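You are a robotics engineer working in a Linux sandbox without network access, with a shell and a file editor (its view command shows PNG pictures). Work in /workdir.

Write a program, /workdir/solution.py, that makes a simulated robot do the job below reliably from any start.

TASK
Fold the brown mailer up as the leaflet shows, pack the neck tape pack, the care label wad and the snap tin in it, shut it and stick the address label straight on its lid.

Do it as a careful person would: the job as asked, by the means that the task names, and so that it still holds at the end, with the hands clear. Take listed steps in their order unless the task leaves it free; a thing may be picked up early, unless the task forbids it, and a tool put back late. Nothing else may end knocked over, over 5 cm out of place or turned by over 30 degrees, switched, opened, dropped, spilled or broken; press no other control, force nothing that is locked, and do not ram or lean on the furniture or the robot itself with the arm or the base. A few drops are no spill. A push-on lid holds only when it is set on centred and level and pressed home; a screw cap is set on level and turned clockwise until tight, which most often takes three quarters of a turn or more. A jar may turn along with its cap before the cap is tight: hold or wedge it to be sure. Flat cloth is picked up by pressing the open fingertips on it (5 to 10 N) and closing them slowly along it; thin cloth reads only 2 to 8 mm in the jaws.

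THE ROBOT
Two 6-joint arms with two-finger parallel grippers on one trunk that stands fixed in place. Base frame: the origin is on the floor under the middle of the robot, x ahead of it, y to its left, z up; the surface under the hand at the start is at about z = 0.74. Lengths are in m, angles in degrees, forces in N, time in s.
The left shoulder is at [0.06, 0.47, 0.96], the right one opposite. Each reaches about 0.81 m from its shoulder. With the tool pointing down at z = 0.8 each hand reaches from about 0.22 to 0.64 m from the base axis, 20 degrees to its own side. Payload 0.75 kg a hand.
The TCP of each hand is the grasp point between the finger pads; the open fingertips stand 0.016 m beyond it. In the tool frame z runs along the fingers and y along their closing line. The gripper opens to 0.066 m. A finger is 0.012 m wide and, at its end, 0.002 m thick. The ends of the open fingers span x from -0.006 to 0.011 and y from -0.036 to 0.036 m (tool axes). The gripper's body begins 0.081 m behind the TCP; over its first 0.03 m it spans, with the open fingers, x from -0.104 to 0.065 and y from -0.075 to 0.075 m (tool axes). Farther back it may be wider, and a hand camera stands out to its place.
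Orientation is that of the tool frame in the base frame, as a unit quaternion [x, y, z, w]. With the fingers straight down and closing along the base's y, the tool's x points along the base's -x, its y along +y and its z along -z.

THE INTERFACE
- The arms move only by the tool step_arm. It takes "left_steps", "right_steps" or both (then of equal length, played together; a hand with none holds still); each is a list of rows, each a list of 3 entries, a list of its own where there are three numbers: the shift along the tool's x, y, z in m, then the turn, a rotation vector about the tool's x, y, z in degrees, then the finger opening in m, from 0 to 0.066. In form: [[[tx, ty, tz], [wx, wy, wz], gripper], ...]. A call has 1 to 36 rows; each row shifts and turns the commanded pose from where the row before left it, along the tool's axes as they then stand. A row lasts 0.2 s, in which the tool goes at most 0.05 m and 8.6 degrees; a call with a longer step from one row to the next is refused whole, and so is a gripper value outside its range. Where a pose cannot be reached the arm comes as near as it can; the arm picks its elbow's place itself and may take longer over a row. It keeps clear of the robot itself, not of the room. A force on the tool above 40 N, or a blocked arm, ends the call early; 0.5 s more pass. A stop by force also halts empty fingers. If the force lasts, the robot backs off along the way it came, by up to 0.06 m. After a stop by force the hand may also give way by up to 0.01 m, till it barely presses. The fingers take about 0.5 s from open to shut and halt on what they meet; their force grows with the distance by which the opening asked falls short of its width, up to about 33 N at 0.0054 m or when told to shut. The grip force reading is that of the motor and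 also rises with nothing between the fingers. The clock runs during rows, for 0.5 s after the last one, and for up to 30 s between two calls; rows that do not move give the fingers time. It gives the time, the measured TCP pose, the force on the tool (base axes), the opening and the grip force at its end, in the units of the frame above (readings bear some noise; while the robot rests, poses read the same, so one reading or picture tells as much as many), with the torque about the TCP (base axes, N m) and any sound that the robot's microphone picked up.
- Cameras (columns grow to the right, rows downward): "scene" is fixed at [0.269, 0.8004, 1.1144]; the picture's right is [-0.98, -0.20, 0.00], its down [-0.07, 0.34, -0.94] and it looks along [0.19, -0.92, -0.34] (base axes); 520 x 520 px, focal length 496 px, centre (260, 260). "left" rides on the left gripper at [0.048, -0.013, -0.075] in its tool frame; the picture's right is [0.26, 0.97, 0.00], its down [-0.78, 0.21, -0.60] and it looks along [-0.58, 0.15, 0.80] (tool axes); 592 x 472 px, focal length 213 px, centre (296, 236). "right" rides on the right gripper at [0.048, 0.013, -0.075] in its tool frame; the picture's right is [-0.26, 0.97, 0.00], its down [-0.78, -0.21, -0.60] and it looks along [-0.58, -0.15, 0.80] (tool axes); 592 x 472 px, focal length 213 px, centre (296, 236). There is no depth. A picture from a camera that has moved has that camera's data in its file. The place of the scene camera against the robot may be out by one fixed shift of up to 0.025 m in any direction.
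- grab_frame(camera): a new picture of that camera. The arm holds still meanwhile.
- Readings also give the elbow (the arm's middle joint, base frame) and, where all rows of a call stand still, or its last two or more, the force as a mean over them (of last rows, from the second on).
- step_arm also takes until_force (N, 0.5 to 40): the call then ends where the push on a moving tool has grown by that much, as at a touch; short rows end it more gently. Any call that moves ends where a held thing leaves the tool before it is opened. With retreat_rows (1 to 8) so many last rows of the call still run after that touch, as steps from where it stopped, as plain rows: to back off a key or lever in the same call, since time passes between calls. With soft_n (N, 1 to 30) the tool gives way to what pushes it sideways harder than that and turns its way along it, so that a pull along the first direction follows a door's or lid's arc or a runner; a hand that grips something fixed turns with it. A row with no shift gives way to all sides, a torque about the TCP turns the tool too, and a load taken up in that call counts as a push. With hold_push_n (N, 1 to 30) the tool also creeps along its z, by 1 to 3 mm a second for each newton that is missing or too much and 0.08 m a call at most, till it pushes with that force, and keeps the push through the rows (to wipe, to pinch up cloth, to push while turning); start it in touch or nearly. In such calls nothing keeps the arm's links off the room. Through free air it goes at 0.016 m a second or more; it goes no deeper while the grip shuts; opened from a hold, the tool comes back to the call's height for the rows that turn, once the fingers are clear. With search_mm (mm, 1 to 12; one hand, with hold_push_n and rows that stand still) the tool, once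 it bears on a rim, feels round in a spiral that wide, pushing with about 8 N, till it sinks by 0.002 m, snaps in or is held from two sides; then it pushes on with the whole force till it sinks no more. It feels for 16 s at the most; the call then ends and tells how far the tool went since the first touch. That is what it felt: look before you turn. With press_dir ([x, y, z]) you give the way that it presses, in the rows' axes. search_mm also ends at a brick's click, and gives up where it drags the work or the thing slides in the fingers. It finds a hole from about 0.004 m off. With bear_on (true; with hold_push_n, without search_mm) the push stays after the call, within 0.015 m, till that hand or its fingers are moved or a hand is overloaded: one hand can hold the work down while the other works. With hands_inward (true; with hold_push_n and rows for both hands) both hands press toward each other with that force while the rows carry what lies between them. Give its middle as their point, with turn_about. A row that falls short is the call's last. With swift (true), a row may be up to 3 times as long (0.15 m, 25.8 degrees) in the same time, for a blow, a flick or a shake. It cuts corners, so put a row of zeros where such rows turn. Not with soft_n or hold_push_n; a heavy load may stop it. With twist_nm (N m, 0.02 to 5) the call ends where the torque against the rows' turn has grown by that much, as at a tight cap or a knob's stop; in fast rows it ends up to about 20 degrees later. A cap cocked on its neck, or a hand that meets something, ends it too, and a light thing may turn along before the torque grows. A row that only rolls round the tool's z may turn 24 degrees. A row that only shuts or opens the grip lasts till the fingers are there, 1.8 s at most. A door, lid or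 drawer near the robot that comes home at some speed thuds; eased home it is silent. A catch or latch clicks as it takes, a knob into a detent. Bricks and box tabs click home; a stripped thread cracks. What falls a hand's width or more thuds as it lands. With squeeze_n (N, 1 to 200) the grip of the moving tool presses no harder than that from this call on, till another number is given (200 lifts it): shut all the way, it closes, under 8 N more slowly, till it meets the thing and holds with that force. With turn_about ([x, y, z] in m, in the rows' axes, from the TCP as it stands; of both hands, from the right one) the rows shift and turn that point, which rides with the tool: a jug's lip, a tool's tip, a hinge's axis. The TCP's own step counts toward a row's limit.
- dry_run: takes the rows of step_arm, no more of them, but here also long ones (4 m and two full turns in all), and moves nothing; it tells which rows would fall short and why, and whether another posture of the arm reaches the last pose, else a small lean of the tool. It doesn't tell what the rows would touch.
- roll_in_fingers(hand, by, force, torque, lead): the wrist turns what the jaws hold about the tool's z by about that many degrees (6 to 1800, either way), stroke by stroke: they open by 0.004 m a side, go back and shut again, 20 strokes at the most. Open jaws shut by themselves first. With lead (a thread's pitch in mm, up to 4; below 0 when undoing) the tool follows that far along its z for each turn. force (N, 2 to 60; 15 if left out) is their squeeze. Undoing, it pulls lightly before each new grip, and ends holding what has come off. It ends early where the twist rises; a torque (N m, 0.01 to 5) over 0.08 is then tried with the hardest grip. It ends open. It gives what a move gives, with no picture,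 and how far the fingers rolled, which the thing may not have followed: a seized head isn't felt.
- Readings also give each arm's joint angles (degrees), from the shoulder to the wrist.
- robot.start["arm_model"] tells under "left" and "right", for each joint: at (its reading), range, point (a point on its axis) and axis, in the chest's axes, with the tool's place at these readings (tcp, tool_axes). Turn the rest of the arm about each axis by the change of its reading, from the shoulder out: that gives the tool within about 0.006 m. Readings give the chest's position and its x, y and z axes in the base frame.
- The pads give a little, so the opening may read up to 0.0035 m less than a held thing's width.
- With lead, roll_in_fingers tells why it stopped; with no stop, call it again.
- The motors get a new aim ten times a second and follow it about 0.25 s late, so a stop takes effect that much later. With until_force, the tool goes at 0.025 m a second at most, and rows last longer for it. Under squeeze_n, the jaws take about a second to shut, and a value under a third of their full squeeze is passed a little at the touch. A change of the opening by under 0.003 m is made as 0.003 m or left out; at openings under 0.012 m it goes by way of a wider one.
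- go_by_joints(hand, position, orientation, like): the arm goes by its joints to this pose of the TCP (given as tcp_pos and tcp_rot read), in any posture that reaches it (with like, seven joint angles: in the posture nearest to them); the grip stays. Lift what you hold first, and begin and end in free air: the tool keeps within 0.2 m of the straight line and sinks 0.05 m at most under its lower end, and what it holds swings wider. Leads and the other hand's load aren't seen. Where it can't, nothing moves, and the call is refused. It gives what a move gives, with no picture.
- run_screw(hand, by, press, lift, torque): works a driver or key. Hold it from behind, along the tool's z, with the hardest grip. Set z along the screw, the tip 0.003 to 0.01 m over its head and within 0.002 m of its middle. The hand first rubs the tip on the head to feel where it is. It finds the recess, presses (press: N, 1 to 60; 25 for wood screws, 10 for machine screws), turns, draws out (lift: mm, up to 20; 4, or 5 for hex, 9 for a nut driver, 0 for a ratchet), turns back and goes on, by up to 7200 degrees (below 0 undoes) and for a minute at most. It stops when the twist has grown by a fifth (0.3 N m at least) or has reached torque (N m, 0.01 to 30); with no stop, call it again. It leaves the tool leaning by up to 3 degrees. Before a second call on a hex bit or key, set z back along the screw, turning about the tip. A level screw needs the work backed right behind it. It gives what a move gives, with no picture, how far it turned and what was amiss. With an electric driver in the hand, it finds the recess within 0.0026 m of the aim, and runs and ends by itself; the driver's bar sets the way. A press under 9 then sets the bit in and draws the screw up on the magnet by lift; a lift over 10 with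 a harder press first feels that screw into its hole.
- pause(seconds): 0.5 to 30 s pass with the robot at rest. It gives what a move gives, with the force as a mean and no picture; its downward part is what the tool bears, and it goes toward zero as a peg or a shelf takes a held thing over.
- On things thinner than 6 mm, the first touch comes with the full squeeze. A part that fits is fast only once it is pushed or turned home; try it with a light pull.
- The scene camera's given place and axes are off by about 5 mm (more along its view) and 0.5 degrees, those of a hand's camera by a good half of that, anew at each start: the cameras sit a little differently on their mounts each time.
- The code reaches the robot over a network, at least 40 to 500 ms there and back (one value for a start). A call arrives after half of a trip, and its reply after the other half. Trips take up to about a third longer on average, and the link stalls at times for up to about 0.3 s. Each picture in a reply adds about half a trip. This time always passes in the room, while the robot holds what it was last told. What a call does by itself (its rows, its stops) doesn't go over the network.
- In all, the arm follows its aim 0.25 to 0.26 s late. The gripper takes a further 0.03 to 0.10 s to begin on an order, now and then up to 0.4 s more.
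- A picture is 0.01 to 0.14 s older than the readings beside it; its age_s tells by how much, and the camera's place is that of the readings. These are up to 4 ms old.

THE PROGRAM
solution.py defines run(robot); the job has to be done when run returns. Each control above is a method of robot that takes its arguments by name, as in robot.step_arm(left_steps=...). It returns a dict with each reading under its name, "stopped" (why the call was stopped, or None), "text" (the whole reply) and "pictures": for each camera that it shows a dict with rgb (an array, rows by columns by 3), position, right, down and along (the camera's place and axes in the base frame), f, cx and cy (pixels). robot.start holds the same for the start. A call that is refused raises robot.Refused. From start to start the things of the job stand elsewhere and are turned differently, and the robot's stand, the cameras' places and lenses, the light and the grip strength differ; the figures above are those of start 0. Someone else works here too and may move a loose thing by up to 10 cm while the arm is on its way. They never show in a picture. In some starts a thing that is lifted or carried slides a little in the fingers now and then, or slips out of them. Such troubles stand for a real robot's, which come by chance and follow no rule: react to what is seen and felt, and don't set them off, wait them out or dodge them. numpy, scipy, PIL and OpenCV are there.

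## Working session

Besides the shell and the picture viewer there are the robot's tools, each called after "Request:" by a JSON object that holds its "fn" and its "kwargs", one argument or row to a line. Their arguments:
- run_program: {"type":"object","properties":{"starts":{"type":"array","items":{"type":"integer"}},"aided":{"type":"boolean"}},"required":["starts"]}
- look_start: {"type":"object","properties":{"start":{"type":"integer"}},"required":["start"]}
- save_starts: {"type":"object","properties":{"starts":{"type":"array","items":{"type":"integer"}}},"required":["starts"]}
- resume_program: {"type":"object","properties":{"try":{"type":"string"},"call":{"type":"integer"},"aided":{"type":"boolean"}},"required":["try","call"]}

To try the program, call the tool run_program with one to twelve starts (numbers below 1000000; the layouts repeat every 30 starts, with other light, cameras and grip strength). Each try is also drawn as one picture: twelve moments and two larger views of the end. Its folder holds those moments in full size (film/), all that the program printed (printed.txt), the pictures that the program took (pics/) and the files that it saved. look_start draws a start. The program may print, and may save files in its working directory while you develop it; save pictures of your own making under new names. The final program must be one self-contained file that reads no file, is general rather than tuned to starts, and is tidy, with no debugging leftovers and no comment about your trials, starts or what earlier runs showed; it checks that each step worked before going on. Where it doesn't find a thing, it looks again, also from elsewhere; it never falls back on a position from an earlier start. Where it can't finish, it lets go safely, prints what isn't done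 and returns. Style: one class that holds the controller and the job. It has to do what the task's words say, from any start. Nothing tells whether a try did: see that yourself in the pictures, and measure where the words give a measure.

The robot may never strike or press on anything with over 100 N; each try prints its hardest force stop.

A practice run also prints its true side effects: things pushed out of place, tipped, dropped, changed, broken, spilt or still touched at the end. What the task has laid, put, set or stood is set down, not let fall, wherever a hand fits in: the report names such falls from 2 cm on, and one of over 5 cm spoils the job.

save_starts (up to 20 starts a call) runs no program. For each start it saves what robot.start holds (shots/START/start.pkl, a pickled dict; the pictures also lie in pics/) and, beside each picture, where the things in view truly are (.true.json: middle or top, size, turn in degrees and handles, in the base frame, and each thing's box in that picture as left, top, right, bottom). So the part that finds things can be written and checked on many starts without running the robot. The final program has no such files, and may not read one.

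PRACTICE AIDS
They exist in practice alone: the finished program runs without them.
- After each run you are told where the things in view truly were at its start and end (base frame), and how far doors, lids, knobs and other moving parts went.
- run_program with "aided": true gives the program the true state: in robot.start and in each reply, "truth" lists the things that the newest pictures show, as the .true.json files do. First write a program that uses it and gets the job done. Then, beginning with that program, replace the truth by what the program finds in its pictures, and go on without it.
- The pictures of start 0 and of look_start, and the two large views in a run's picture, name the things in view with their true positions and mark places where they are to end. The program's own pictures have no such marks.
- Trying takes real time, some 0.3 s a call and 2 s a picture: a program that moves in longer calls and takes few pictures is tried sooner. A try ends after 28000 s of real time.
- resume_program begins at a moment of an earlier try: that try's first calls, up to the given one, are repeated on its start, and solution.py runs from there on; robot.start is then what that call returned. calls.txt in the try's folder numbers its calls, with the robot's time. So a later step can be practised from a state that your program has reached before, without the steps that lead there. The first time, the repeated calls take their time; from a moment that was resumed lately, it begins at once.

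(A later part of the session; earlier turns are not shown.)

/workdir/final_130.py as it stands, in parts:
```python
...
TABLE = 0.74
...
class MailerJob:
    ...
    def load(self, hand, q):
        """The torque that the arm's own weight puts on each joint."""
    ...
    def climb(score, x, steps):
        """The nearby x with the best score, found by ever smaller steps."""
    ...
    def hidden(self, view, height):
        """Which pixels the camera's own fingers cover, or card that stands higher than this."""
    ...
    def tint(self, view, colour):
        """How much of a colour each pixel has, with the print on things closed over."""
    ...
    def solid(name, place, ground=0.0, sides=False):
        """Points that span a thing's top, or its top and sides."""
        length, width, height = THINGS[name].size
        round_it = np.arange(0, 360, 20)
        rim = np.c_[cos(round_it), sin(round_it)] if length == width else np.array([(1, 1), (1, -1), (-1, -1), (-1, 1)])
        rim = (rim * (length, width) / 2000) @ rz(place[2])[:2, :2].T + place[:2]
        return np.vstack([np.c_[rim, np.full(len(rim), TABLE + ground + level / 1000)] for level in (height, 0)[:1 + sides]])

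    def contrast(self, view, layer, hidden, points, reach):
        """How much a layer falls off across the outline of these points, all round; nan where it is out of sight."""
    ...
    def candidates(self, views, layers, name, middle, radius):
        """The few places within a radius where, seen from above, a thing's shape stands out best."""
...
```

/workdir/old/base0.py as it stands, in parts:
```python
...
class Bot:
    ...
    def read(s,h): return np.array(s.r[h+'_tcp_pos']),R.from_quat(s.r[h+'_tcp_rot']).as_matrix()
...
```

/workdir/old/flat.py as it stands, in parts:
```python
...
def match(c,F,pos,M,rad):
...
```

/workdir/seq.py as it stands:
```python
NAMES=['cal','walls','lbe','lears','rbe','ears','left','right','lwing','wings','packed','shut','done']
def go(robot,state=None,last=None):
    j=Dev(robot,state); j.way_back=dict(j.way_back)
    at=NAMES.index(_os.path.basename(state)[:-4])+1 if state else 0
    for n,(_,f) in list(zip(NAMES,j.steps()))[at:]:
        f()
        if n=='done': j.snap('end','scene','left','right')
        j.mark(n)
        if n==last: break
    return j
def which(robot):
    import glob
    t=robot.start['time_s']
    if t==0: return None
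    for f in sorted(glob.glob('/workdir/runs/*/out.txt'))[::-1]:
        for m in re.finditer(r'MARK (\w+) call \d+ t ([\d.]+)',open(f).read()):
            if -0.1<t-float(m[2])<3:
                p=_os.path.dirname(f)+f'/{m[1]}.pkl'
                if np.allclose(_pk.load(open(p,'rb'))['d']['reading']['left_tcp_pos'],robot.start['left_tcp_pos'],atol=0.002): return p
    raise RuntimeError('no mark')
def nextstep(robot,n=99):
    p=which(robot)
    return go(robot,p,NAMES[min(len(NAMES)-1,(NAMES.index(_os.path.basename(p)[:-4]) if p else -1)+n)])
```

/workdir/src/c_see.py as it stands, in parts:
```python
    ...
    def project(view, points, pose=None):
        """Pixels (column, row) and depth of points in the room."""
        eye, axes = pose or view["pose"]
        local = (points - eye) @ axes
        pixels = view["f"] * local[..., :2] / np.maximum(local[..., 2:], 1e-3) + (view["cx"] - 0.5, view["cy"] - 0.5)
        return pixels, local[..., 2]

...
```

View /tmp/m154b.png

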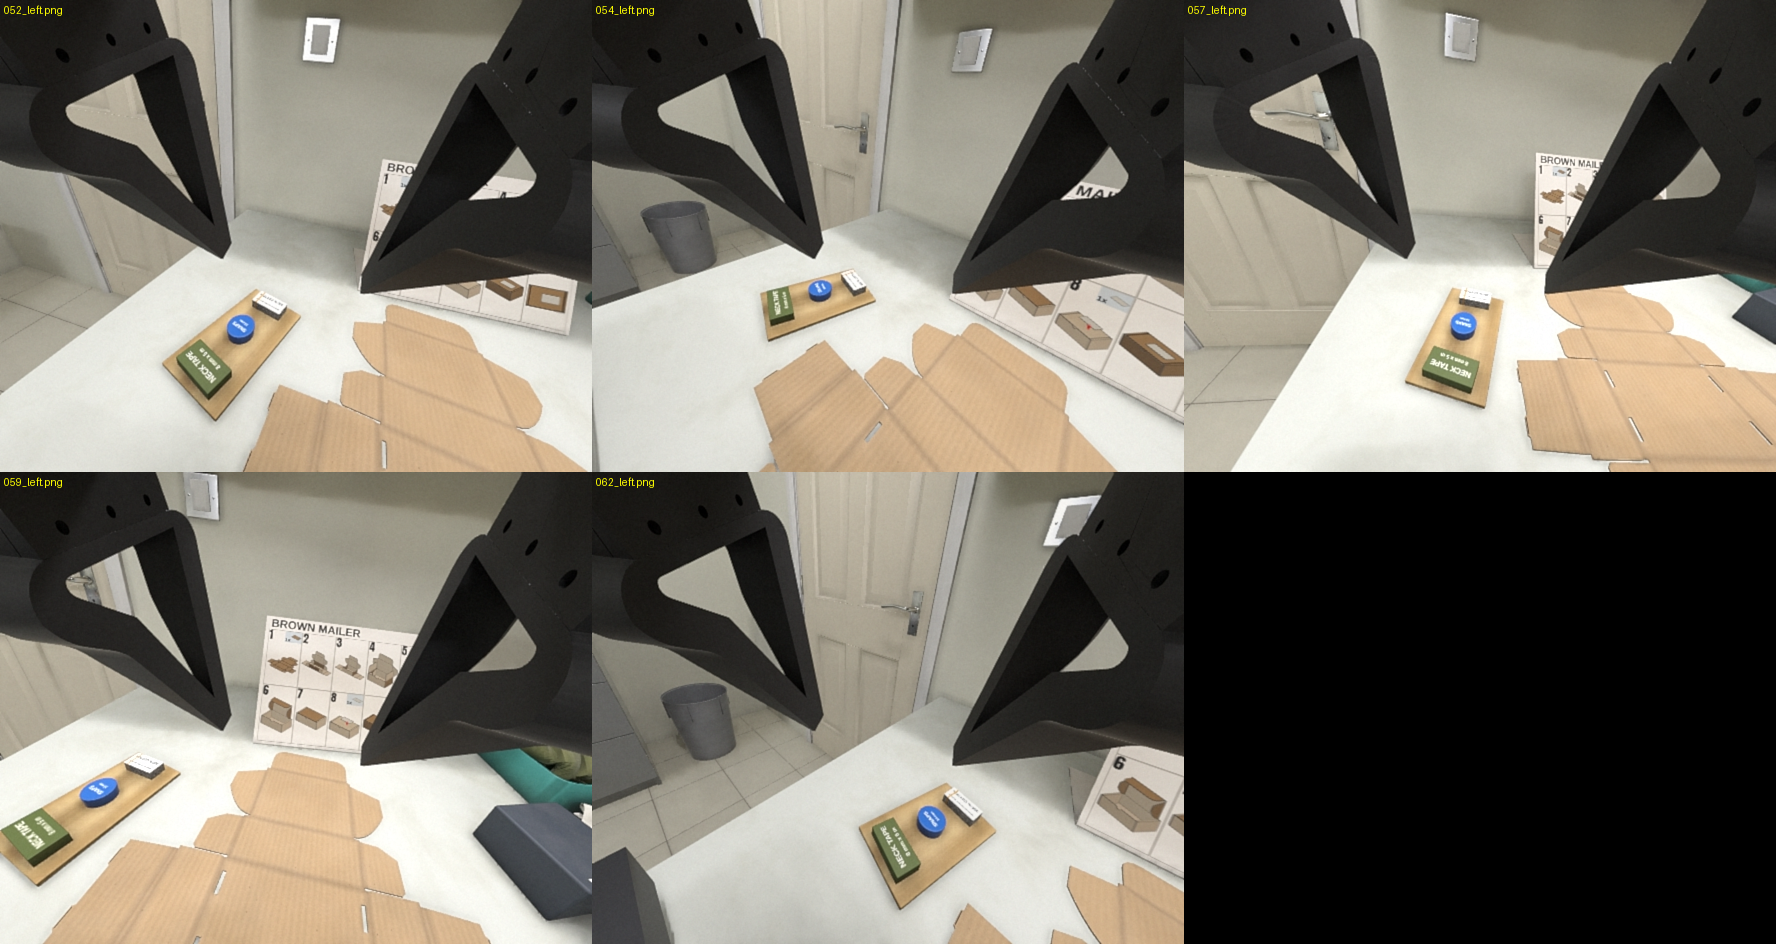

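```bash
cd /workdir; grep -n "def found" -A14 -r src/*.py *.py | head -60; cat go.sh final.sh; ls *.py | tr '\n' ' '; cat off.py
```

```text
dev.py:75:    def found(s,views,name,place,share):
dev.py-76-        s.keep(views,name[:5]); t=s.spy.truth.get({'label':'address label','board':'trim board'}.get(name,name))
dev.py-77-        say(f'[{s.spy.n}] find',name,s.shares[:2],place*(1000,1000,1),'err',t and np.r_[1000*(place[:2]-t['centre'][:2]),wrap(place[2]-t['yaw'],180)],t and (t['centre'][2],t['tilt'],s.spy.n-t['n']))
dev.py-78-        _pk.dump(([{k:v for k,v in w.items() if k not in('blue','brown','dark','card')} for w in views],s.box,dict(s.angles),dict(s.spy.truth),dict(s.mount),dict(s.white),dict(s.places)),open(f'find{s.spy.n}.pkl','wb'))
dev.py-79-    def dump(s,views,tag):
dev.py-80-        s.keep(views,tag)
dev.py-81-        _pk.dump(([{k:v for k,v in w.items() if k not in('blue','brown','dark','card')} for w in views],s.box,dict(s.angles),dict(s.spy.truth),dict(s.mount),dict(s.white),{h:tuple(s.tip(h))+(s.reading[f'{h}_finger_gap'],) for h in HANDS}),open(f'{tag}{s.spy.n}.pkl','wb'))
dev.py-82-    def trace(s,r,name,k):
dev.py-83-        import traceback
dev.py-84-        s.reading=r; fn=[f.name for f in traceback.extract_stack() if f.name not in('g','send','move','play','play_both','trace','run','go','<lambda>','perform','<module>','reach')][-2:]
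dev.py-85-        o=f"{s.spy.n} t{r['time_s']:.0f} {'>'.join(fn)} "
dev.py-86-        for h in HANDS:
dev.py-87-            if f'{h}_steps' in k or k.get('hand')==h or name=='pause':
dev.py-88-                p,t=s.tip(h); o+=f"{h[0]}x{len(k.get(h+'_steps',()))} {1000*s.to_box(p)} F{np.round(s.force(h)).astype(int)} g{1000*r[h+'_finger_gap']:.1f} "
dev.py-89-        _trace.write(o+(r['stopped'] or '')[:200]+'\n'); _trace.flush()
#!/bin/bash
# go.sh [n [extra.py]] : builds solution.py that goes on for n steps from wherever it is resumed
cd /workdir; (cat seq.py $2; echo "def run(robot): nextstep(robot,${1:-99})") > e_go.py; ./mk.sh e_go.py
#!/bin/bash
# builds the finished program
cd /workdir; python3 - <<'Q'
import glob,re,ast
src=''.join(open(f).read() for f in sorted(glob.glob('src/*.py')))
src=''.join(l for l in src.splitlines(True) if not l.rstrip().endswith('#D'))
src=re.sub(r'\n\n\n(    [#@d])',r'\n\n\1',src)
src=re.sub(r'([^\n])\n(    # -----)',r'\1\n\n\2',src)
src=src.rstrip()+'\n\n\ndef run(robot):\n    MailerJob(robot).work()\n'
tree=ast.parse(src); open('final.py','w').write(src)
names=[n.name for n in ast.walk(tree) if isinstance(n,(ast.FunctionDef,ast.ClassDef))]+[t.id for n in tree.body if isinstance(n,ast.Assign) for x in n.targets for t in ast.walk(x) if isinstance(t,ast.Name)]+[a.asname or a.name for n in tree.body if isinstance(n,(ast.Import,ast.ImportFrom)) for a in n.names]
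print('unused:',[n for n in names if len(re.findall(r'\b'+n+r'\b',src))<2])
meths={n.name for c in tree.body if isinstance(c,ast.ClassDef) for n in c.body if isinstance(n,ast.FunctionDef)}
stored={n.attr for n in ast.walk(tree) if isinstance(n,ast.Attribute) and isinstance(n.ctx,ast.Store)}
print('undefined:',{n.attr for n in ast.walk(tree) if isinstance(n,ast.Attribute) and isinstance(n.value,ast.Name) and n.value.id=='self'}-meths-stored)
print(len(src.splitlines()),'lines, longest',max(map(len,src.splitlines())),'>130:',sum(len(l)>130 for l in src.splitlines()))
Q
python3 -m pyflakes final.py 2>/dev/null
calt.py dense.py design.py dev.py e29.py e32.py e33.py e34.py e35.py e36.py e37.py e38.py e39.py e40.py e41.py e42.py e43.py e44.py e45.py e46.py e47.py e48.py e49.py e50.py e60.py e61.py e62.py e63.py e70.py e71.py e72.py e73.py e74.py e_go.py ed.py final.py final_120.py final_130.py flip_sim.py items.py lab_reach.py lab_reach2.py lay.py mock.py mont.py mv.py off.py p1.py p2.py p3.py p4.py p5.py p6.py p7.py p8.py p9.py plan.py plan_extra.py r154.py reh.py replay.py seq.py sh.py sim_place.py sk.py solution.py srch.py t1.py t17.py t2.py t3.py t4.py t5.py t_chk.py t_comb.py t_fb.py t_fb2.py t_h.py t_hang.py t_pry.py t_re.py t_state.py t_way.py t_way2.py truth.py vt.py vt1.py vt2.py vt3.py vt4.py walls.py wrap.py import glob,pickle,numpy as np,os
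os.makedirs('/tmp/off',exist_ok=True)
def load(state='/workdir/runs/010_start5/cal.pkl'):
    g={}
    src=''.join(open(f).read() for f in sorted(glob.glob('/workdir/src/*.py'))+['/workdir/dev.py']); g['SRC']=src
    src=src.replace("open('moves.pkl'","open('/tmp/off/moves.pkl'").replace("open('trace.txt'","open('/tmp/off/trace.txt'").replace("open('out.txt','w')","__import__('sys').stdout")
    exec(compile(src,'sol','exec'),g)
    class R: start={}; Refused=Exception
    return g,g['Dev'](R(),state)


def check(g,j,tag,aims,angles={}):
    from scipy.spatial.distance import cdist
    C=j.card_points(angles,j.box); names=list(g['PANELS']); P={}; o=tag+': '
    for h,a in aims.items():
        pts=j.hull(a); P[h]=pts; d=cdist(pts,C).min(0)
        near=sorted(((d[j.face[1]==i].min(),n) for i,n in enumerate(names)))[:3]
        q=j.joints_for(h,a.p,a.turn)
        o+=f"{h[0]} q={None if q is None else np.round(q).astype(int)} ease={j.comfort(h,a):.0f} low={1000*(pts[:,2].min()-0.74):.0f} "+' '.join(f'{k}:{v*1000:.0f}' for v,k in near if v<0.02)+' | '
    if len(P)==2: o+=f"hands {1000*cdist(*P.values()).min():.0f}"
    print(o)
def show(b,n=5):
    print(len(b))
    for x in b[:n]: print('   ',round(x[1]*1000),round(x[2]),np.array(x[3])*1000,x[4:7])
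```

```bash
cd /workdir; ls runs/*/find*.pkl | sed 's/.*\///; s/[0-9]\+//g' | sort | uniq -c; ls runs/*/find*.pkl | cut -d/ -f2 | uniq -c | tr '\n' ' '
```

```text
    695 find.pkl
     16 097_start8      13 098_start8       2 099_start1      15 099_start11       2 099_start12       2 099_start17       2 099_start2      13 099_start3      13 099_start4      13 106_start0      13 106_start1      13 106_start12      15 106_start13      14 106_start14      15 106_start17      13 106_start5      15 106_start6      13 106_start7      13 106_start8       2 106_start9      13 108_start32      13 108_start33      13 108_start34      13 108_start36      13 108_start39      12 108_start40      13 108_start41      17 108_start45      13 108_start46      11 108_start47      13 108_start48      13 108_start49       2 109_start40      11 110_start47      14 111_start47      13 112_start60      13 112_start61      13 112_start63      13 112_start64      13 112_start65      13 112_start67      11 112_start69      13 112_start70      12 112_start74      13 112_start76      13 112_start77      20 115_start20      13 115_start21      15 115_start22      13 115_start23      13 115_start24      13 115_start25      13 115_start26      14 115_start27      15 115_start28      13 115_start29       2 117_start37       2 117_start55       2 117_start58       2 117_start71       2 121_start137       2 121_start148 
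```

```bash
cd /workdir; grep -H "find care" runs/1{06,08,12,15}_*/out.txt | sed 's/runs\///; s/\/out.txt:/ /; s/find care label wad//' | awk '{print}' | cut -c1-130 | awk '{k=$1; n[k]++; if(n[k]<=9) print}' | grep -v "^$" | python3 -c "
import sys,re,collections
d=collections.OrderedDict()
for l in sys.stdin:
    m=re.match(r'(\S+) \[(\d+)\] +\[([^\]]*)\]',l); d.setdefault(m.group(1),[]).append(m.group(2)+':'+m.group(3).replace(', ','/'))
for k,v in d.items(): print(k,' '.join(v))
"; sed -n 1,60p src/c_see.py
```

```text
106_start0 40:1.0/0.54 511:1.0/0.35 516:0.88/0.36 534:1.0/1.0
106_start1 40:0.99/0.66 541:1.0/0.35 546:0.88/0.35 562:1.0/1.0
106_start12 40:0.97/0.53 565:1.0/0.35 568:1.0/0.12 586:1.0/1.0
106_start13 40:0.97/0.54 556:1.0/0.34 558:1.0/0.45 575:1.0/1.0
106_start14 40:1.0/0.55 535:1.0/0.55 537:0.86/0.38 554:1.0/1.0
106_start17 40:1.0/0.42 570:1.0/0.39 574:1.0/0.36 577:0.84/0.32 593:1.0/1.0
106_start5 40:0.99/0.55 497:1.0/0.34 499:0.85/0.38 517:1.0/0.74
106_start6 40:1.0/0.47 557:1.0/0.31 559:0.88/0.39 576:1.0/1.0
106_start7 40:1.0/0.82 513:1.0/0.26 515:1.0/0.4 532:1.0/1.0
106_start8 40:1.0/0.61 519:1.0/0.42 522:1.0/0.38 537:1.0/1.0
106_start9 36:1.0/0.61
108_start32 40:0.82/0.49 534:1.0/0.54 536:0.94/0.33 551:1.0/1.0
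108_start33 40:1.0/1.0 540:1.0/0.53 542:1.0/0.38 557:1.0/0.75
108_start34 40:0.99/0.54 557:1.0/0.55 561:0.94/0.55 576:1.0/1.0
108_start36 64:1.0/0.47 578:1.0/0.29 580:0.95/0.4 595:1.0/1.0
108_start39 36:1.0/0.54 531:1.0/0.33 536:0.9/0.35 554:1.0/1.0
108_start40 40:0.97/0.54 507:1.0/0.33 509:0.82/0.35 527:1.0/1.0
108_start41 38:1.0/0.51 554:1.0/0.39 556:0.93/0.4 571:1.0/0.62
108_start45 38:0.68/0.53 40:0.57/0.57 42:0.82/0.64 517:1.0/0.43 519:1.0/0.28 537:1.0/1.0
108_start46 60:1.0/0.39 539:1.0/0.33 543:0.99/0.38 561:1.0/1.0
108_start47 40:1.0/0.51 585:1.0/0.32 587:0.84/0.3 602:1.0/1.0
108_start48 40:1.0/0.51 503:1.0/0.36 506:1.0/0.51 521:1.0/1.0
108_start49 40:1.0/0.52 493:1.0/0.34 496:0.8/0.18 514:1.0/1.0
112_start60 40:1.0/1.0 464:1.0/0.33 469:0.86/0.51 484:1.0/1.0
112_start61 40:0.99/0.71 517:1.0/0.25 519:0.89/0.36 534:1.0/1.0
112_start63 40:1.0/0.99 531:1.0/0.26 533:1.0/0.38 551:1.0/1.0
112_start64 40:0.99/0.56 485:1.0/0.55 489:0.94/0.5 505:1.0/1.0
112_start65 40:1.0/0.54 457:1.0/0.36 462:0.88/0.32 480:1.0/1.0
112_start67 40:1.0/0.76 459:1.0/0.39 461:1.0/0.39 476:1.0/1.0
112_start69 36:1.0/0.61 490:1.0/0.36 493:0.88/0.4 511:1.0/1.0
112_start70 40:1.0/0.55 486:1.0/0.37 490:0.86/0.38 507:1.0/1.0
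112_start74 40:1.0/0.53 503:1.0/0.37 506:0.93/0.38 524:1.0/1.0
112_start76 40:1.0/0.44 533:1.0/0.39 538:0.99/0.32 556:1.0/1.0
112_start77 40:1.0/0.44 568:1.0/0.35 570:1.0/0.3 585:1.0/0.57
115_start20 42:1.0/0.53 542:1.0/0.54 544:1.0/0.36 555:1.0/0.57 559:0.93/0.31 567:1.0/0.51 569:0.55/0.22 572:1.0/0.47 574:1.0/0.44
115_start21 42:1.0/0.53 526:1.0/0.35 529:0.85/0.4 547:1.0/1.0
115_start22 42:0.89/0.54 483:1.0/0.33 485:1.0/0.38 502:1.0/1.0
115_start23 42:1.0/0.54 511:1.0/0.34 513:1.0/0.26 528:1.0/1.0
115_start24 42:1.0/0.42 537:1.0/0.4 539:1.0/0.29 557:1.0/1.0
115_start25 42:0.97/0.55 528:1.0/0.34 530:1.0/0.4 548:1.0/1.0
115_start26 42:1.0/0.42 498:1.0/0.42 500:1.0/0.76 515:1.0/1.0
115_start27 42:0.62/0.46 44:0.97/0.39 508:1.0/0.35 511:0.9/0.35 526:1.0/1.0
115_start28 40:1.0/0.65 569:1.0/0.53 571:1.0/0.24 589:1.0/0.76
115_start29 42:0.91/0.61 530:1.0/0.33 535:1.0/0.5 553:1.0/1.0
    # ---------------------------------------------------------------- the mailer's shape

    def prepare_model(self):
        """Sample points along all panel edges, and a map of which panel covers each place of the blank."""
        self.cover = np.zeros((1000, 1000), np.uint8)
        points, normals, owners = [], [], []
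        outlines = [(i, panel.outline, 1) for i, panel in enumerate(PANELS.values())] + [(0, s, -1) for s in SLOTS]
        for index, outline, way in outlines:
            corners = np.round((outline[:, ::-1] * 2000 + (500, 300)) * 16).astype(np.int32)
            cv2.fillPoly(self.cover, [corners], index + 1 if way > 0 else 0, shift=4)
            way *= np.sign(cv2.contourArea(outline.astype(np.float32), True))
            for a, b in zip(outline, np.roll(outline, -1, 0)):
                length = np.linalg.norm(b - a)
                if length > 0.006:
                    along = (b - a) / length
                    for x in np.linspace(0.002, length - 0.002, int(length / 0.003)):
                        points.append([*(a + along * x), CARD / 2])
                        normals.append([way * along[1], -way * along[0], 0])
                        owners.append(index)
        self.edge = (np.array(points), np.array(normals), np.array(owners))
        cells = np.argwhere(self.cover[::14, ::14]) * 14
        inside = np.c_[(cells - (300, 500)) / 2000, np.full(len(cells), CARD / 2)]
        self.face = (np.vstack([inside, points[::2]]), np.r_[self.cover[tuple(cells.T)] - 1, owners[::2]])

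    @staticmethod
    def folded(angles, box=None):
        """For each panel the rotation and shift that take the flat blank's points to the box frame (or the room)."""
        frames = {}
        for name, panel in PANELS.items():
            if panel.parent is None:
                tilt, heel = rx(angles.get("roll", 0.0)) @ ry(angles.get("floor", 0.0)), PANELS["back"].hinge
                shift = heel - tilt @ heel + UP * angles.get("lift", 0.0) / 1000
                frames[name] = (tilt, shift) if box is None else (rz(box[2]) @ tilt, rz(box[2]) @ shift + (*box[:2], TABLE))
                continue
            turn, shift = frames[panel.parent]
            fold = rot(np.array([panel.out[1], -panel.out[0], 0]) * angles.get(name, 0.0))
            frames[name] = (turn @ fold, shift + turn @ (panel.hinge - fold @ panel.hinge))
        return frames

    def depth_of_card(self, frames, eye, rays):
        """How far along each ray the nearest panel lies (inf where there is none), and which it is."""
        nearest, which = np.full(len(rays), np.inf), np.full(len(rays), -1)
        for index, (turn, shift) in enumerate(frames.values()):
            start, way = turn.T @ (eye - shift), rays @ turn
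            for height in (0.0, CARD):
                reach = (height - start[2]) / np.where(abs(way[:, 2]) < 1e-6, 1e-6, way[:, 2])
                cell = np.clip((start[:2] + way[:, :2] * reach[:, None]) * 2000 + (300.5, 500.5), 0, 999).astype(int)
                hit = (self.cover[cell[:, 0], cell[:, 1]] == index + 1) & (reach > 0) & (reach < nearest)
                nearest[hit], which[hit] = reach[hit], index
        return nearest, which

    def to_box(self, point):
        return (point - np.array([*self.box[:2], TABLE])) @ rz(self.box[2])

    # ---------------------------------------------------------------- pictures

    @staticmethod
    def given_axes(picture):
        return Rotation.from_matrix(np.stack([picture[k] for k in ("right", "down", "along")], 1)).as_matrix()
```

```bash
cd /workdir; grep -H "find \(care\|neck\|snap\)" runs/1{06,08,12,15}_*/out.txt | sed 's/runs\///; s/\/out.txt:/ /' | grep -v "(0.75[67], 0, " | grep -v "(0.75[12], 0, " | cut -c1-170 | head -30; echo; grep -h "find care\|held care\|in box care" runs/115_start20/out.txt runs/106_start17/out.txt | cut -c1-170; cat src/b2_room.py
```

```text
115_start20 [42] find neck tape pack [1.0, 1.0] [296.8 515.8  40.9] err None None
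115_start20 [42] find care label wad [1.0, 0.53] [390.8 416.2  46.2] err None None
115_start20 [42] find snap tin [1.0, 1.0] [347.3 466.1  -2.8] err None None
115_start20 [521] find neck tape pack [0.93, 0.84] [300.7 521.8  39.1] err None None
115_start20 [524] find neck tape pack [0.97, 0.75] [297.3 519.   39.6] err None None
115_start20 [540] find neck tape pack [1.0, 1.0] [389.8  37.9   9.1] err None None
115_start20 [542] find care label wad [1.0, 0.54] [391.1 415.6  46.2] err None None
115_start20 [544] find care label wad [1.0, 0.36] [391.1 415.2  46.2] err None None
115_start20 [555] find care label wad [1.0, 0.57] [396.  412.9  46.2] err None None
115_start20 [559] find care label wad [0.93, 0.31] [396.  412.5  46.2] err None None
115_start20 [567] find care label wad [1.0, 0.51] [393.6 412.   43.8] err None None
115_start20 [569] find care label wad [0.55, 0.22] [393.6 411.5  43.4] err None None
115_start20 [572] find care label wad [1.0, 0.47] [393.3 411.3  43.2] err None None
115_start20 [574] find care label wad [1.0, 0.44] [393.7 410.4  43.8] err None None
115_start20 [576] find care label wad [1.0, 0.3] [393.7 410.4  43.4] err None None
115_start20 [591] find care label wad [1.0, 1.0] [374.9 129.9   9.4] err None None
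115_start20 [593] find snap tin [0.88, 0.86] [348.6 469.1  -7.3] err None None
115_start20 [595] find snap tin [0.82, 0.81] [349.2 468.9  11.1] err None None
115_start20 [611] find snap tin [1.0, 0.66] [382.1  80.9 -23.4] err None None
115_start21 [42] find neck tape pack [0.99, 0.99] [538.8 302.5  62.8] err None None
115_start21 [42] find care label wad [1.0, 0.53] [418.8 359.1  69.6] err None None
115_start21 [42] find snap tin [1.0, 0.82] [480.1 327.8  -0.6] err None None
115_start21 [502] find neck tape pack [0.97, 0.81] [543.2 301.5  62.8] err None None
115_start21 [507] find neck tape pack [1.0, 0.76] [543.1 301.1  62.2] err None None
115_start21 [524] find neck tape pack [1.0, 1.0] [330.5  -8.7   3.6] err None None
115_start21 [526] find care label wad [1.0, 0.35] [418.2 359.1  69.4] err None None
115_start21 [529] find care label wad [0.85, 0.4] [418.2 358.7  69.4] err None None
115_start21 [547] find care label wad [1.0, 1.0] [325.   88.6   3.4] err None None
115_start21 [552] find snap tin [0.99, 0.78] [478.3 327.1   0.2] err None None
115_start21 [555] find snap tin [0.96, 0.72] [478.3 327.4  -5.4] err None None

[42] find care label wad [1.0, 0.53] [390.8 416.2  46.2] err None None
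[542] find care label wad [1.0, 0.54] [391.1 415.6  46.2] err None None
[544] find care label wad [1.0, 0.36] [391.1 415.2  46.2] err None None
    held care label wad 17 27.2
[555] find care label wad [1.0, 0.57] [396.  412.9  46.2] err None None
[559] find care label wad [0.93, 0.31] [396.  412.5  46.2] err None None
    held care label wad 17 27.2
[567] find care label wad [1.0, 0.51] [393.6 412.   43.8] err None None
[569] find care label wad [0.55, 0.22] [393.6 411.5  43.4] err None None
[572] find care label wad [1.0, 0.47] [393.3 411.3  43.2] err None None
[574] find care label wad [1.0, 0.44] [393.7 410.4  43.8] err None None
[576] find care label wad [1.0, 0.3] [393.7 410.4  43.4] err None None
    held care label wad 17 27.2
[591] find care label wad [1.0, 1.0] [374.9 129.9   9.4] err None None
    in box care label wad [ 4.  49.8] 0
[40] find care label wad [1.0, 0.42] [379.6 364.4  17.1] err [-3.4 -2.6 -0.9] (0.757, 0, 0)
[570] find care label wad [1.0, 0.39] [423.7 370.   31.5] err [-3.3 -3.  -0.5] (0.757, 0, 0)
[574] find care label wad [1.0, 0.36] [423.3 370.   31.4] err [-3.7 -3.  -0.6] (0.757, 0, 0)
[577] find care label wad [0.84, 0.32] [423.6 370.2  31.6] err [-3.4 -2.8 -0.4] (0.757, 0, 0)
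    held care label wad 17 27.3
[593] find care label wad [1.0, 1.0] [370.1 108.7   0.8] err [-4.9 -2.3 -0.2] (0.752, 0, 0)
    in box care label wad [ 4.2 52.1] 0.6772811686043667

    # ---------------------------------------------------------------- clearances

    def placed(self, aim, side, box=None):
        """An aim in the room, from one in the box frame that is written for work on the left side."""
        box, mirror = self.box if box is None else box, np.diag([1, side, 1])
        return moved(Aim(mirror @ aim.p, mirror @ aim.turn @ mirror, aim.gap, mirror @ aim.push), rz(box[2]), (*box[:2], TABLE))

    def play(self, hand, *aims, **options):
        """Takes a hand through aims in the box frame; they are written for the left hand and mirrored for the right."""
        return self.move({hand: [self.placed(aim, SIDE[hand]) for aim in aims]}, **options)

    def play_both(self, left, right, **options):
        return self.move({h: [self.placed(aim, SIDE[h]) for aim in aims] for h, aims in zip(HANDS, (left, right))},
                         **options)

    def press_on(self, hand, aim, force=14, above=0.06):
        """Brings the fingers down on card at the aim's height and leaves them pressing. Returns the aim that they press at."""
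        aim = shifted(aim, UP * (aim.p[2] - self.hull(aim, FINGER)[:, 2].min()))
        self.reach(hand, drawn_back(aim, above))
        self.play(hand, shifted(aim, UP * 0.004), speed=0.08)
        self.play(hand, pushing(aim, 0, 0, -force), speed=0.02, free=False, wait=1)
        self.relax(hand)
        return pushing(aim, 0, 0, -force)

    def let_up(self, *hands, back=0.06):
        self.move({h: pushing(shifted(self.aim[h], UP * 0.006), 0, 0, 0) for h in hands}, speed=0.02, free=False)
        self.move({h: drawn_back(self.aim[h], back) for h in hands})

    def riding(self, aim, panel, angles):
        """Where an aim on the flat blank goes with its panel."""
        return moved(aim, *self.folded(angles)[panel])

    def on_panel(self, hand, panel):
        """The aim on the flat blank that the hand has now, if it rides with this panel."""
        turn, shift = self.folded(self.angles, self.box)[panel]
        return self.placed(moved(self.aim[hand], turn.T, -turn.T @ shift - UP * TABLE), SIDE[hand], np.zeros(3))

    @staticmethod
    def hull(aim, fingers=FINGER[FINGER[:, 2] < -0.025], body=GRIPPER_BODY):
        """Points on the gripper's hull, all but the ends of the fingers."""
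        fingers = fingers + (0, aim.gap / 2, 0)
        return aim.p + np.vstack([fingers, fingers * (1, -1, 1), body]) @ aim.turn.T

    def card_points(self, angles, box=None):
        """Points all over the mailer when it is folded so."""
        return self.place_points(self.folded(angles, box), *self.face)

    def map_room(self):
        """Notes how far each place over the table is from the things that stand on it."""
        blocks = [(place, np.add(THINGS[name].size, (0, 0, 1000 * self.ground(name, place))))
                  for name, place in self.places.items()]
        if "label" in self.places:
            label = self.places["label"]
            blocks.append((label + rz(label[2])[:, 1] * FEEDER_BEHIND, FEEDER))
        x, y, z = (MAP_CORNER[i] + MAP_CELL * np.arange(MAP_CELLS[i]) for i in range(3))
        spots = np.stack(np.meshgrid(x, y, indexing="ij"), -1)
        loose = np.where((spots[..., 0] > SUNDRIES[0]) & (spots[..., 1] < SUNDRIES[1]), SUNDRIES[2], 0.0)
        for place, size in blocks:
            inside = np.all(abs((spots - place[:2]) @ rz(place[2])[:2, :2]) < np.array(size[:2]) / 2000 + MAP_CELL / 2, -1)
            loose[inside] = np.maximum(loose[inside], TABLE + size[2] / 1000 + MAP_CELL / 2)
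        fixed = np.where(spots[..., 0] < PLINTH[0], PLINTH[1], 0.0)
        fixed[(spots[..., 0] > LEAFLET[0]) & (abs(spots[..., 1]) < LEAFLET[1])] = np.inf
        self.distances = {}
        for things, heights in (("loose", loose), ("all", np.maximum(loose, fixed))):
            free = z > heights[..., None]
            self.distances[things] = (distance_transform_edt(free) - distance_transform_edt(~free)) * MAP_CELL

    def clearance(self, points, things="all"):
        """How far these points are from the things around the mailer; less than nothing inside them."""
        cells = np.moveaxis((points - MAP_CORNER) / MAP_CELL, -1, 0)
        return map_coordinates(self.distances[things], cells, order=1, mode="nearest")

    def comfort(self, hand, *aims):
        """The least margin that the arm has at these aims: degrees for its joints, millimetres for its gripper."""
        return min(min(self.ease(self.postures(hand, aim.p, aim.turn)), 1000 * self.clearance(self.hull(aim)).min())
                   for aim in aims)

    def rehearse(self, stage):
        """Goes through a stage in thought. Gives the hands' aims in the box frame, and those at things elsewhere."""
        double, back = copy.copy(self), rz(-self.box[2])
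        double.box, double.angles, double.rehearsal, double.elsewhere = np.zeros(3), dict(self.angles), [], []
        double.way_back = {}
        double.aim = {h: moved(aim, back, -back @ (*self.box[:2], 0)) for h, aim in self.aim.items()}
        stage(double)
        return double.rehearsal, double.elsewhere

    def best_place(self, stage):
        """Where the mailer should lie for a stage: within easy reach, clear of all else, and near to where it is."""
        (aims, elsewhere), whole = self.rehearse(stage), self.card_points(self.angles, np.zeros(3))
        grid = np.meshgrid(np.arange(0.26, 0.401, 0.01), np.arange(-0.16, 0.261, 0.02), np.arange(-45, 46, 5))
        places = np.vstack([self.box, np.stack(grid, -1).reshape(-1, 3)])
        card = thinned(whole)
        margins = {"card": 1000 * self.clearance(spread_out(card, places)).min(1)}
        keep = margins["card"] >= min(0, margins["card"][0])
        places, margins["card"] = places[keep], margins["card"][keep]
        ways = [self.clearance(spread_out(card, self.box + t * (places - self.box))).min(1) for t in (0.2, 0.4, 0.6, 0.8)]
        margins["way"] = 1000 * np.min(ways, 0) + max(12, 12 - margins["card"][0])
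        if elsewhere:
            gripper = cKDTree(np.vstack([self.hull(aim, FINGER[::3]) for aim in elsewhere]))
            spare = gripper.query(spread_out(thinned(whole, 0.025, np.inf), places), distance_upper_bound=0.06)[0]
            margins["spare"] = 1000 * spare.min(1, initial=0.06) - 20
        for hand in {hand for hand, _ in aims}:
            own = [aim for h, aim in aims if h == hand]
            hull = thinned(np.vstack([self.hull(aim, FINGER[::3]) for aim in own]))
            margins[f"{hand} room"] = 1000 * self.clearance(spread_out(hull, places)).min(1, initial=0.1)
            turns = Rotation.from_euler("z", places[:, 2:], degrees=True).as_matrix()[:, None] @ [aim.turn for aim in own]
            tips = spread_out(np.array([aim.p for aim in own]), places)
            q = self.postures(hand, tips.reshape(-1, 3), turns.reshape(-1, 3, 3)).reshape(len(places), -1, 6)
            prying = [np.hypot(*aim.push[:2]) > 7.5 for aim in own]
            margins[f"{hand} ease"] = self.ease(q).min(1)
            margins[f"{hand} wrist"] = 3 * (q[:, prying, 4].min(1, initial=90) - PRYING_WRIST)
        cost = np.exp(-np.array(list(margins.values())) / 6).sum(0) + np.linalg.norm((places - self.box) * (1, 1, 0.003), axis=1)
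        best = np.argmin(cost + 0.25 * (np.arange(len(cost)) > 0))
        self.margins = {k: int(v[best]) for k, v in margins.items()}  #D
        return places[best] if best else self.box

    def way_to(self, goal):
        """Places for the mailer to slide through to a goal, in a bow if it would else brush something."""
        card, t = thinned(self.card_points(self.angles, np.zeros(3)), 0.006), np.linspace(0, 1, 17)[1:, None]

        def way(bow):
            return self.box + t * (goal - self.box) + np.sqrt(4 * t * (1 - t)) * bow * (0.001, 0.001, 0.5)

        def cost(bow):
            points = spread_out(card, way(bow))
            room = np.array([self.clearance(points).min(1), self.clearance(points, "loose").min(1) - 0.008])
            return np.exp(-room / 0.005).sum(0).mean() + np.linalg.norm(bow) / 400

        sizes = (0, -10, 10, -20, 20)
        return way(min(map(np.array, product(sizes, sizes + (-35, 35, -50, 50), sizes)), key=cost))

    def travel(self, hand, goal, speed=0.24, wait=0):
        """Goes to an aim in free air by turning the joints, swerving toward the resting place as far as needed."""
        if self.rehearsal is not None:
            self.aim[hand] = goal
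            return self.move({hand: goal})
        if hand in self.adrift:
            with suppress(self.robot.Refused):
                self.pin_command(hand, *self.command[hand], self.planned[hand])
        rest = self.rest_aim(hand)
        if self.planned[hand][4] < 0:
            self.jump(hand, rest.p, rest.turn)
        first, last, home = self.planned[hand], *(self.joints_for(hand, aim.p, aim.turn) for aim in (goal, rest))
        self.check(last is not None, f"the {hand} hand cannot reach {np.round(goal.p, 3)}")
        things = cKDTree(np.vstack([self.card_points(self.angles, self.box), self.hull(self.aim[OTHER[hand]])]))

        def room(aim):
            hull = self.hull(aim, FINGER[::3])
            return min(things.query(hull, distance_upper_bound=0.04)[0].min(), self.clearance(hull).min() + 0.005,
                       hull[:, 2].min() - TABLE, 0.03)

        routes = []
        for pull in (0.0, 0.2, 0.4, 0.7, 1.0):
            corners = [first, *(q + pull * (home - q) * (1, 1, 1, 1, 1, 0.5) for q in (first, last)), last]
            aims = []
            for a, b in zip(corners, corners[1:]):
                for q in np.linspace(a, b, int(np.ceil(max(abs(b - a) / (4, 4, 5, 7, 7, 7.5)))) + 1)[1:]:
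                    p, turn = self.true_pose(hand, q)
                    aims.append(Aim(p + TIP * turn[:, 2], turn, goal.gap))
            routes.append((min(map(room, aims + [goal])), -pull, aims + [goal]))
            if routes[-1][0] > min(room(goal), room(self.aim[hand])) - 0.003:
                break
        return self.move({hand: max(routes, key=lambda route: route[:2])[2]}, speed=speed, spin=42, wait=wait)

    def reach(self, hand, aim, **options):
        return self.travel(hand, self.placed(aim, SIDE[hand]), **options)
```

```bash
cd /workdir; cat > t_wad.py <<'EOF'
import sys,glob,pickle,re,runpy,numpy as np,cv2
from itertools import product
from multiprocessing import Pool
np.set_printoptions(linewidth=220, suppress=True, precision=2)
g=runpy.run_path(sys.argv[1] if len(sys.argv)>1 else 'final_130.py'); g=g['run'].__globals__ if 0 else g
st=pickle.load(open('shots/154/start.pkl','rb'))
class R: start=st; Refused=KeyError
j=g['MailerJob'](R())
def fits(views,name,middle,radius):
    s=j; TABLE=g['TABLE']; (_,_,height),colour=g['THINGS'][name]
    above=TABLE+s.ground(name,middle)+height/1000+0.015
    layers=[(s.tint(v,colour),s.hidden(v,above)) for v in views]
    def contrasts(place,ground,sides,reach):
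        points=s.solid(name,place,ground,sides)
        return np.concatenate([s.contrast(v,*l,points,reach) for v,l in zip(views,layers)])
    out=[]
    for place in s.candidates(views,layers,name,np.array(middle,float),radius):
        for reach in (5.0,2.5,1.5):
            ground=s.ground(name,place)
            place=s.climb(lambda x: np.nansum(np.tanh(2*contrasts(x,ground,False,reach))),place,np.array([0.001,0.001,1.5])*reach)
        e=contrasts(place,ground,False,2.0)
        out.append((round(float((e>0.1).sum()/max(np.isfinite(e).sum(),50)),2),int(round(1000*s.ground(name,place))),np.round(place*(1000,1000,1)).astype(int).tolist()))
    return sorted(out,reverse=True)
if __name__=='__main__':
    for i in (2,4,5,6,7):
        views,name,middle,radius,j.places,j.white,j.box,j.angles,j.mount=pickle.load(open(f'dbg/f154_{i}.pkl','rb'))
        print(i,fits(views,name,middle,radius))
    for d in sorted(glob.glob('runs/10[68]_*')+glob.glob('runs/11[25]_*')):
        for m in re.finditer(r'\[(\d+)\] find care',open(d+'/out.txt').read()):
            n=int(m.group(1))
            if n>80: continue
            views,j.box,j.angles,truth,j.mount,j.white,j.places=pickle.load(open(f'{d}/find{n}.pkl','rb'))
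            for v in views: v['dark']=np.zeros(v['rgb'].shape[:2])
            if 'board' not in j.places: continue
            print(d[5:],n,[f[:2] for f in fits(views,'care label wad',j.places['board'],0.2)])
EOF
python t_wad.py
```

```text
2 [(0.64, 8, [517, 396, 73]), (0.55, 0, [555, 211, 106]), (0.54, 0, [408, 287, 91]), (0.35, 0, [380, 364, 161])]
4 [(0.53, 0, [408, 279, 91]), (0.51, 8, [517, 395, 72]), (0.44, 0, [377, 355, 159]), (0.29, 0, [344, 443, 71])]
5 [(0.59, 8, [517, 396, 74]), (0.53, 0, [407, 295, 90]), (0.36, 0, [395, 362, 172]), (0.34, 0, [376, 373, 161])]
6 [(0.53, 0, [536, -1, 63]), (0.51, 0, [407, 278, 91]), (0.51, 0, [377, -48, 78]), (0.42, 0, [389, 351, 161])]
7 [(0.6, 8, [518, 396, 74]), (0.51, 0, [196, 605, 92]), (0.29, 0, [398, 360, 161]), (0.29, 0, [379, 367, 160])]
106_start0 40 [(1.0, 8), (0.54, 0), (0.42, 0), (0.39, 0)]
106_start1 40 [(0.96, 8), (0.71, 0), (0.62, 0), (0.54, 0)]
106_start12 40 [(0.99, 8), (0.53, 0), (0.5, 0), (0.46, 0)]
106_start13 40 [(0.97, 8), (0.54, 0), (0.34, 0), (0.33, 0)]
106_start14 40 [(1.0, 8), (0.54, 0), (0.36, 0), (0.35, 0)]
106_start17 40 [(1.0, 8), (0.53, 0), (0.42, 0), (0.26, 0)]
106_start5 40 [(0.99, 8), (0.54, 0), (0.45, 8), (0.33, 0)]
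106_start6 40 [(1.0, 8), (0.47, 0), (0.34, 0), (0.32, 0)]
106_start7 40 [(1.0, 8), (0.41, 0), (0.36, 0), (0.33, 0)]
106_start8 40 [(0.99, 8), (0.6, 8), (0.38, 0), (0.34, 0)]
106_start9 36 [(1.0, 8), (1.0, 8), (0.6, 0), (0.45, 0)]
108_start32 40 [(0.82, 8), (0.55, 0), (0.49, 0), (0.42, 0)]
108_start33 40 [(1.0, 8), (0.6, 0), (0.53, 0), (0.46, 0)]
108_start34 40 [(0.99, 8), (0.54, 0), (0.54, 0), (0.35, 0)]
108_start36 64 [(1.0, 8), (0.47, 0), (0.33, 0), (0.3, 0)]
108_start39 36 [(1.0, 8), (0.6, 0), (0.51, 0), (0.45, 0)]
108_start40 40 [(0.97, 8), (0.53, 0), (0.45, 8), (0.28, 0)]
108_start41 38 [(1.0, 8), (0.51, 0), (0.42, 0), (0.41, 0)]
108_start45 38 [(0.66, 8), (0.53, 0), (0.45, 0), (0.42, 0)]
108_start45 40 [(0.57, 0), (0.51, 0), (0.45, 0), (0.45, 0)]
108_start45 42 [(0.82, 8), (0.61, 0), (0.49, 0), (0.46, 0)]
108_start46 60 [(1.0, 8), (0.41, 0), (0.34, 0), (0.3, 0)]
108_start47 40 [(1.0, 8), (0.53, 0), (0.42, 0), (0.29, 0)]
108_start48 40 [(1.0, 8), (0.51, 0), (0.44, 0), (0.44, 0)]
108_start49 40 [(1.0, 8), (0.52, 0), (0.42, 0), (0.41, 0)]
112_start60 40 [(1.0, 8), (1.0, 8), (0.44, 0), (0.44, 0)]
112_start61 40 [(1.0, 8), (0.68, 0), (0.54, 0), (0.53, 0)]
112_start63 40 [(1.0, 8), (0.65, 0), (0.51, 0), (0.44, 0)]
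112_start64 40 [(1.0, 8), (0.56, 0), (0.54, 0), (0.35, 0)]
112_start65 40 [(1.0, 8), (0.54, 0), (0.46, 8), (0.33, 0)]
112_start67 40 [(1.0, 8), (0.76, 8), (0.39, 0), (0.33, 0)]
112_start69 36 [(1.0, 8), (0.61, 0), (0.51, 0), (0.45, 0)]
112_start70 40 [(1.0, 8), (0.55, 0), (0.2, 0), (0.19, 0)]
112_start74 40 [(1.0, 8), (0.54, 0), (0.41, 0), (0.36, 0)]
112_start76 40 [(1.0, 8), (0.42, 0), (0.42, 0), (0.33, 0)]
112_start77 40 [(1.0, 8), (0.53, 0), (0.44, 0), (0.28, 0)]
115_start20 42 [(1.0, 8), (0.53, 0), (0.5, 0), (0.39, 0)]
115_start21 42 [(1.0, 8), (0.36, 0), (0.35, 0), (0.31, 0)]
115_start22 42 [(0.89, 8), (0.46, 0), (0.41, 0), (0.25, 0)]
115_start23 42 [(1.0, 8), (0.54, 0), (0.44, 0), (0.44, 0)]
115_start24 42 [(1.0, 8), (0.44, 0), (0.42, 0), (0.34, 0)]
115_start25 42 [(0.99, 8), (0.54, 0), (0.53, 0), (0.45, 0)]
115_start26 42 [(1.0, 8), (0.4, 0), (0.4, 0), (0.25, 0)]
115_start27 42 [(0.64, 8), (0.47, 0), (0.37, 0), (0.34, 0)]
115_start27 44 [(0.97, 8), (0.33, 0), (0.3, 0), (0.2, 0)]
115_start28 40 [(1.0, 8), (0.68, 0), (0.54, 0), (0.51, 0)]
115_start29 42 [(0.91, 8), (0.61, 0), (0.49, 0), (0.38, 0)]
```

```bash
cd /workdir; cat > t_wad2.py <<'EOF'
from t_wad import *
tiles=[]
for d in sorted(glob.glob('runs/10[68]_*')+glob.glob('runs/11[25]_*')):
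    for m in list(re.finditer(r'\[(\d+)\] find care label wad \[[^\]]*\] \[([^\]]*)\]',open(d+'/out.txt').read()))[:1]:
        n=int(m.group(1)); place=np.array(m.group(2).split(),float)/(1000,1000,1)
        views,j.box,j.angles,truth,j.mount,j.white,j.places=pickle.load(open(f'{d}/find{n}.pkl','rb'))
        v=views[0]; px,_=j.project(v,j.solid('care label wad',place,0.008,True)); c=px.mean(0).astype(int)
        im=cv2.getRectSubPix(np.ascontiguousarray(v['rgb'].astype(np.uint8)),(80,64),tuple(map(float,c)))[::-1,::-1,::-1]
        im=cv2.resize(im,None,fx=2,fy=2,interpolation=cv2.INTER_CUBIC); cv2.putText(im,d.split('start')[1],(2,12),0,0.4,(0,0,255),1); tiles.append(im)
while len(tiles)%9: tiles.append(tiles[0]*0)
cv2.imwrite('/tmp/wads.png',np.vstack([np.hstack(tiles[i:i+9]) for i in range(0,len(tiles),9)]))
EOF
python t_wad2.py; for d in runs/10[68]_* runs/11[25]_*; do n=$(grep -c "held " $d/out.txt); [ $n -gt 3 ] && echo $d $n && grep "held \|find \(care\|neck\|snap\)" $d/out.txt | cut -c1-110 | tail -n +4 | grep -A1 held | grep -v "^--"; done 2>/dev/null | head -60; grep -n "def rays" -A8 src/c_see.py; grep -n "def sample" -A8 src/c_see.py;  grep -n "def in_sight" -A8 src/c_see.py; grep -n "self.contrast(" src/*.py
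```

```text
runs/106_start6 5
    held neck tape pack 17 34.7
[554] find neck tape pack [0.99, 0.97] [329.1  -8.7   5.3] err [-5.9  1.3 -0.7] (0.751, 0, 0)
    held care label wad 17 27.3
[576] find care label wad [1.0, 1.0] [318.5  89.6   5.3] err [-5.5 -0.4  0.3] (0.752, 0, 0)
    held snap tin 17 41.7
  STOP 583 step_arm stopped in row 6 (left hand): the held thing left the tool; the commanded pose is now the 
[588] find snap tin [1.0, 0.8] [471.8 310.9 -11.6] err [-3.2  0.9 75.4] (0.757, 0, 0)
    held snap tin 17 41.7
[609] find snap tin [1.0, 0.65] [321.2  43.5  -2.4] err [-5.8 -0.5 79.6] (0.752, 0, 0)
runs/108_start33 4
  STOP 412 step_arm stopped in row 8 (right hand): the held thing left the tool; the commanded pose is now the
[518] find neck tape pack [1.0, 1.0] [493.3 462.8   2.4] err [-2.7  3.8  0.4] (0.756, 0, 0)
    held neck tape pack 17 34.7
[538] find neck tape pack [1.0, 1.0] [362.7  13.6   0.6] err [-0.3  4.6 -0.4] (0.751, 0, 0)
    held care label wad 17 27.3
[557] find care label wad [1.0, 0.75] [358.2 110.4   0.9] err [-0.8  3.4  0.9] (0.752, 0, 0)
    held snap tin 17 41.7
[580] find snap tin [1.0, 0.66] [359.4  64.9   6. ] err [ -1.6   3.9 -60. ] (0.752, 0, 0)
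runs/108_start34 4
  STOP 303 step_arm stopped in row 8 (left hand): the held thing left the tool; the commanded pose is now the 
[533] find neck tape pack [1.0, 0.8] [387.8 441.6  67.2] err [ 7.8 -1.4 -0.8] (0.756, 0, 0)
    held neck tape pack 17 34.8
[555] find neck tape pack [1.0, 1.0] [352.2 -12.7  -0.6] err [ 3.2 -2.7 -1.6] (0.751, 0, 0)
    held care label wad 17 27.2
[576] find care label wad [1.0, 1.0] [352.3  81.5 179.8] err [ 4.3 -2.5 -0.2] (0.752, 0, 0)
    held snap tin 17 41.8
[595] find snap tin [1.0, 0.65] [350.7  35.6   3.9] err [ 2.7 -3.4 83.9] (0.752, 0, 0)
runs/108_start36 4
  STOP 433 step_arm stopped in row 1 (right hand): the held thing left the tool; the commanded pose is now the
[559] find neck tape pack [0.97, 0.91] [532.5 305.6  84. ] err [-4.5  0.6  0. ] (0.756, 0, 0)
    held neck tape pack 17 34.6
[576] find neck tape pack [1.0, 1.0] [324.8  -5.3   4.9] err [-5.2  1.7 -1.1] (0.751, 0, 0)
    held care label wad 17 27.2
[595] find care label wad [1.0, 1.0] [316.7  90.8   5.3] err [-4.3 -0.2  0.3] (0.752, 0, 0)
    held snap tin 17 41.9
[617] find snap tin [1.0, 0.65] [317.3  43.8   2.6] err [ -5.7   0.8 -59.4] (0.752, 0, 0)
runs/112_start69 4
  STOP 369 step_arm stopped in row 2 (right hand): the held thing left the tool; the commanded pose is now the
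[467] find neck tape pack [0.93, 0.88] [550.8 431.4  62.8] err [-0.2  1.4 -0.2] (0.756, 0, 0)
    held neck tape pack 17 34.8
[486] find neck tape pack [1.0, 1.0] [312.1 -67.8 175.1] err [ 3.1  3.2 -0.9] (0.751, 0, 0)
    held care label wad 17 27.400000000000002
[511] find care label wad [1.0, 1.0] [319.8  30.  176.2] err [1.8 3.  0.2] (0.752, 0, 0)
    held snap tin 17 41.8
[534] find snap tin [1.0, 0.66] [315.1 -19.3 -10.3] err [ 1.1  2.7 77.7] (0.752, 0, 0)
runs/115_start20 7
    held neck tape pack 17 34.6
[540] find neck tape pack [1.0, 1.0] [389.8  37.9   9.1] err None None
    held care label wad 17 27.2
  STOP 547 step_arm stopped in row 5 (left hand): the held thing left the tool; the commanded pose is now the 
[555] find care label wad [1.0, 0.57] [396.  412.9  46.2] err None None
    held care label wad 17 27.2
  STOP 562 step_arm stopped in row 6 (left hand): the held thing left the tool; the commanded pose is now the 
[567] find care label wad [1.0, 0.51] [393.6 412.   43.8] err None None
    held care label wad 17 27.2
[591] find care label wad [1.0, 1.0] [374.9 129.9   9.4] err None None
    held snap tin 17 41.9
[611] find snap tin [1.0, 0.66] [382.1  80.9 -23.4] err None None
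runs/115_start22 5
100:    def rays(view, pixels, pose=None):
101-        flat = (np.asarray(pixels, float) - (view["cx"] - 0.5, view["cy"] - 0.5)) / view["f"]
102-        return unit(np.concatenate([flat, np.ones_like(flat[..., :1])], -1) @ (pose or view["pose"])[1].T)
103-
104-    @staticmethod
105-    def sample(layer, pixels, order=1):
106-        return map_coordinates(layer, [pixels[..., 1], pixels[..., 0]], order=order, mode="nearest")
107-
108-    def in_sight(self, view, pixels, depth, margin=3):
105:    def sample(layer, pixels, order=1):
106-        return map_coordinates(layer, [pixels[..., 1], pixels[..., 0]], order=order, mode="nearest")
107-
108-    def in_sight(self, view, pixels, depth, margin=3):
109-        rows, columns = view["dark"].shape
110-        return (depth > 0.02) & np.all((pixels > margin) & (pixels < (columns - margin - 1, rows - margin - 1)), -1)
111-
112-    def place_points(self, frames, points, owners):
113-        turns, shifts = (np.array(part) for part in zip(*frames.values()))
108:    def in_sight(self, view, pixels, depth, margin=3):
109-        rows, columns = view["dark"].shape
110-        return (depth > 0.02) & np.all((pixels > margin) & (pixels < (columns - margin - 1, rows - margin - 1)), -1)
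111-
112-    def place_points(self, frames, points, owners):
113-        turns, shifts = (np.array(part) for part in zip(*frames.values()))
114-        return np.einsum("nij,nj->ni", turns[owners], points) + shifts[owners]
115-
116-    def match_outline(self, view, frames, radius, pose=None):
src/c_things.py:103:            return np.concatenate([self.contrast(view, *layer, points, reach) for view, layer in zip(views, layers)])
src/h_label.py:51:            return self.contrast(view, *layers, middle + corners @ rz(self.box[2] + x[2]).T + (*x[:2], 0), reach)
```

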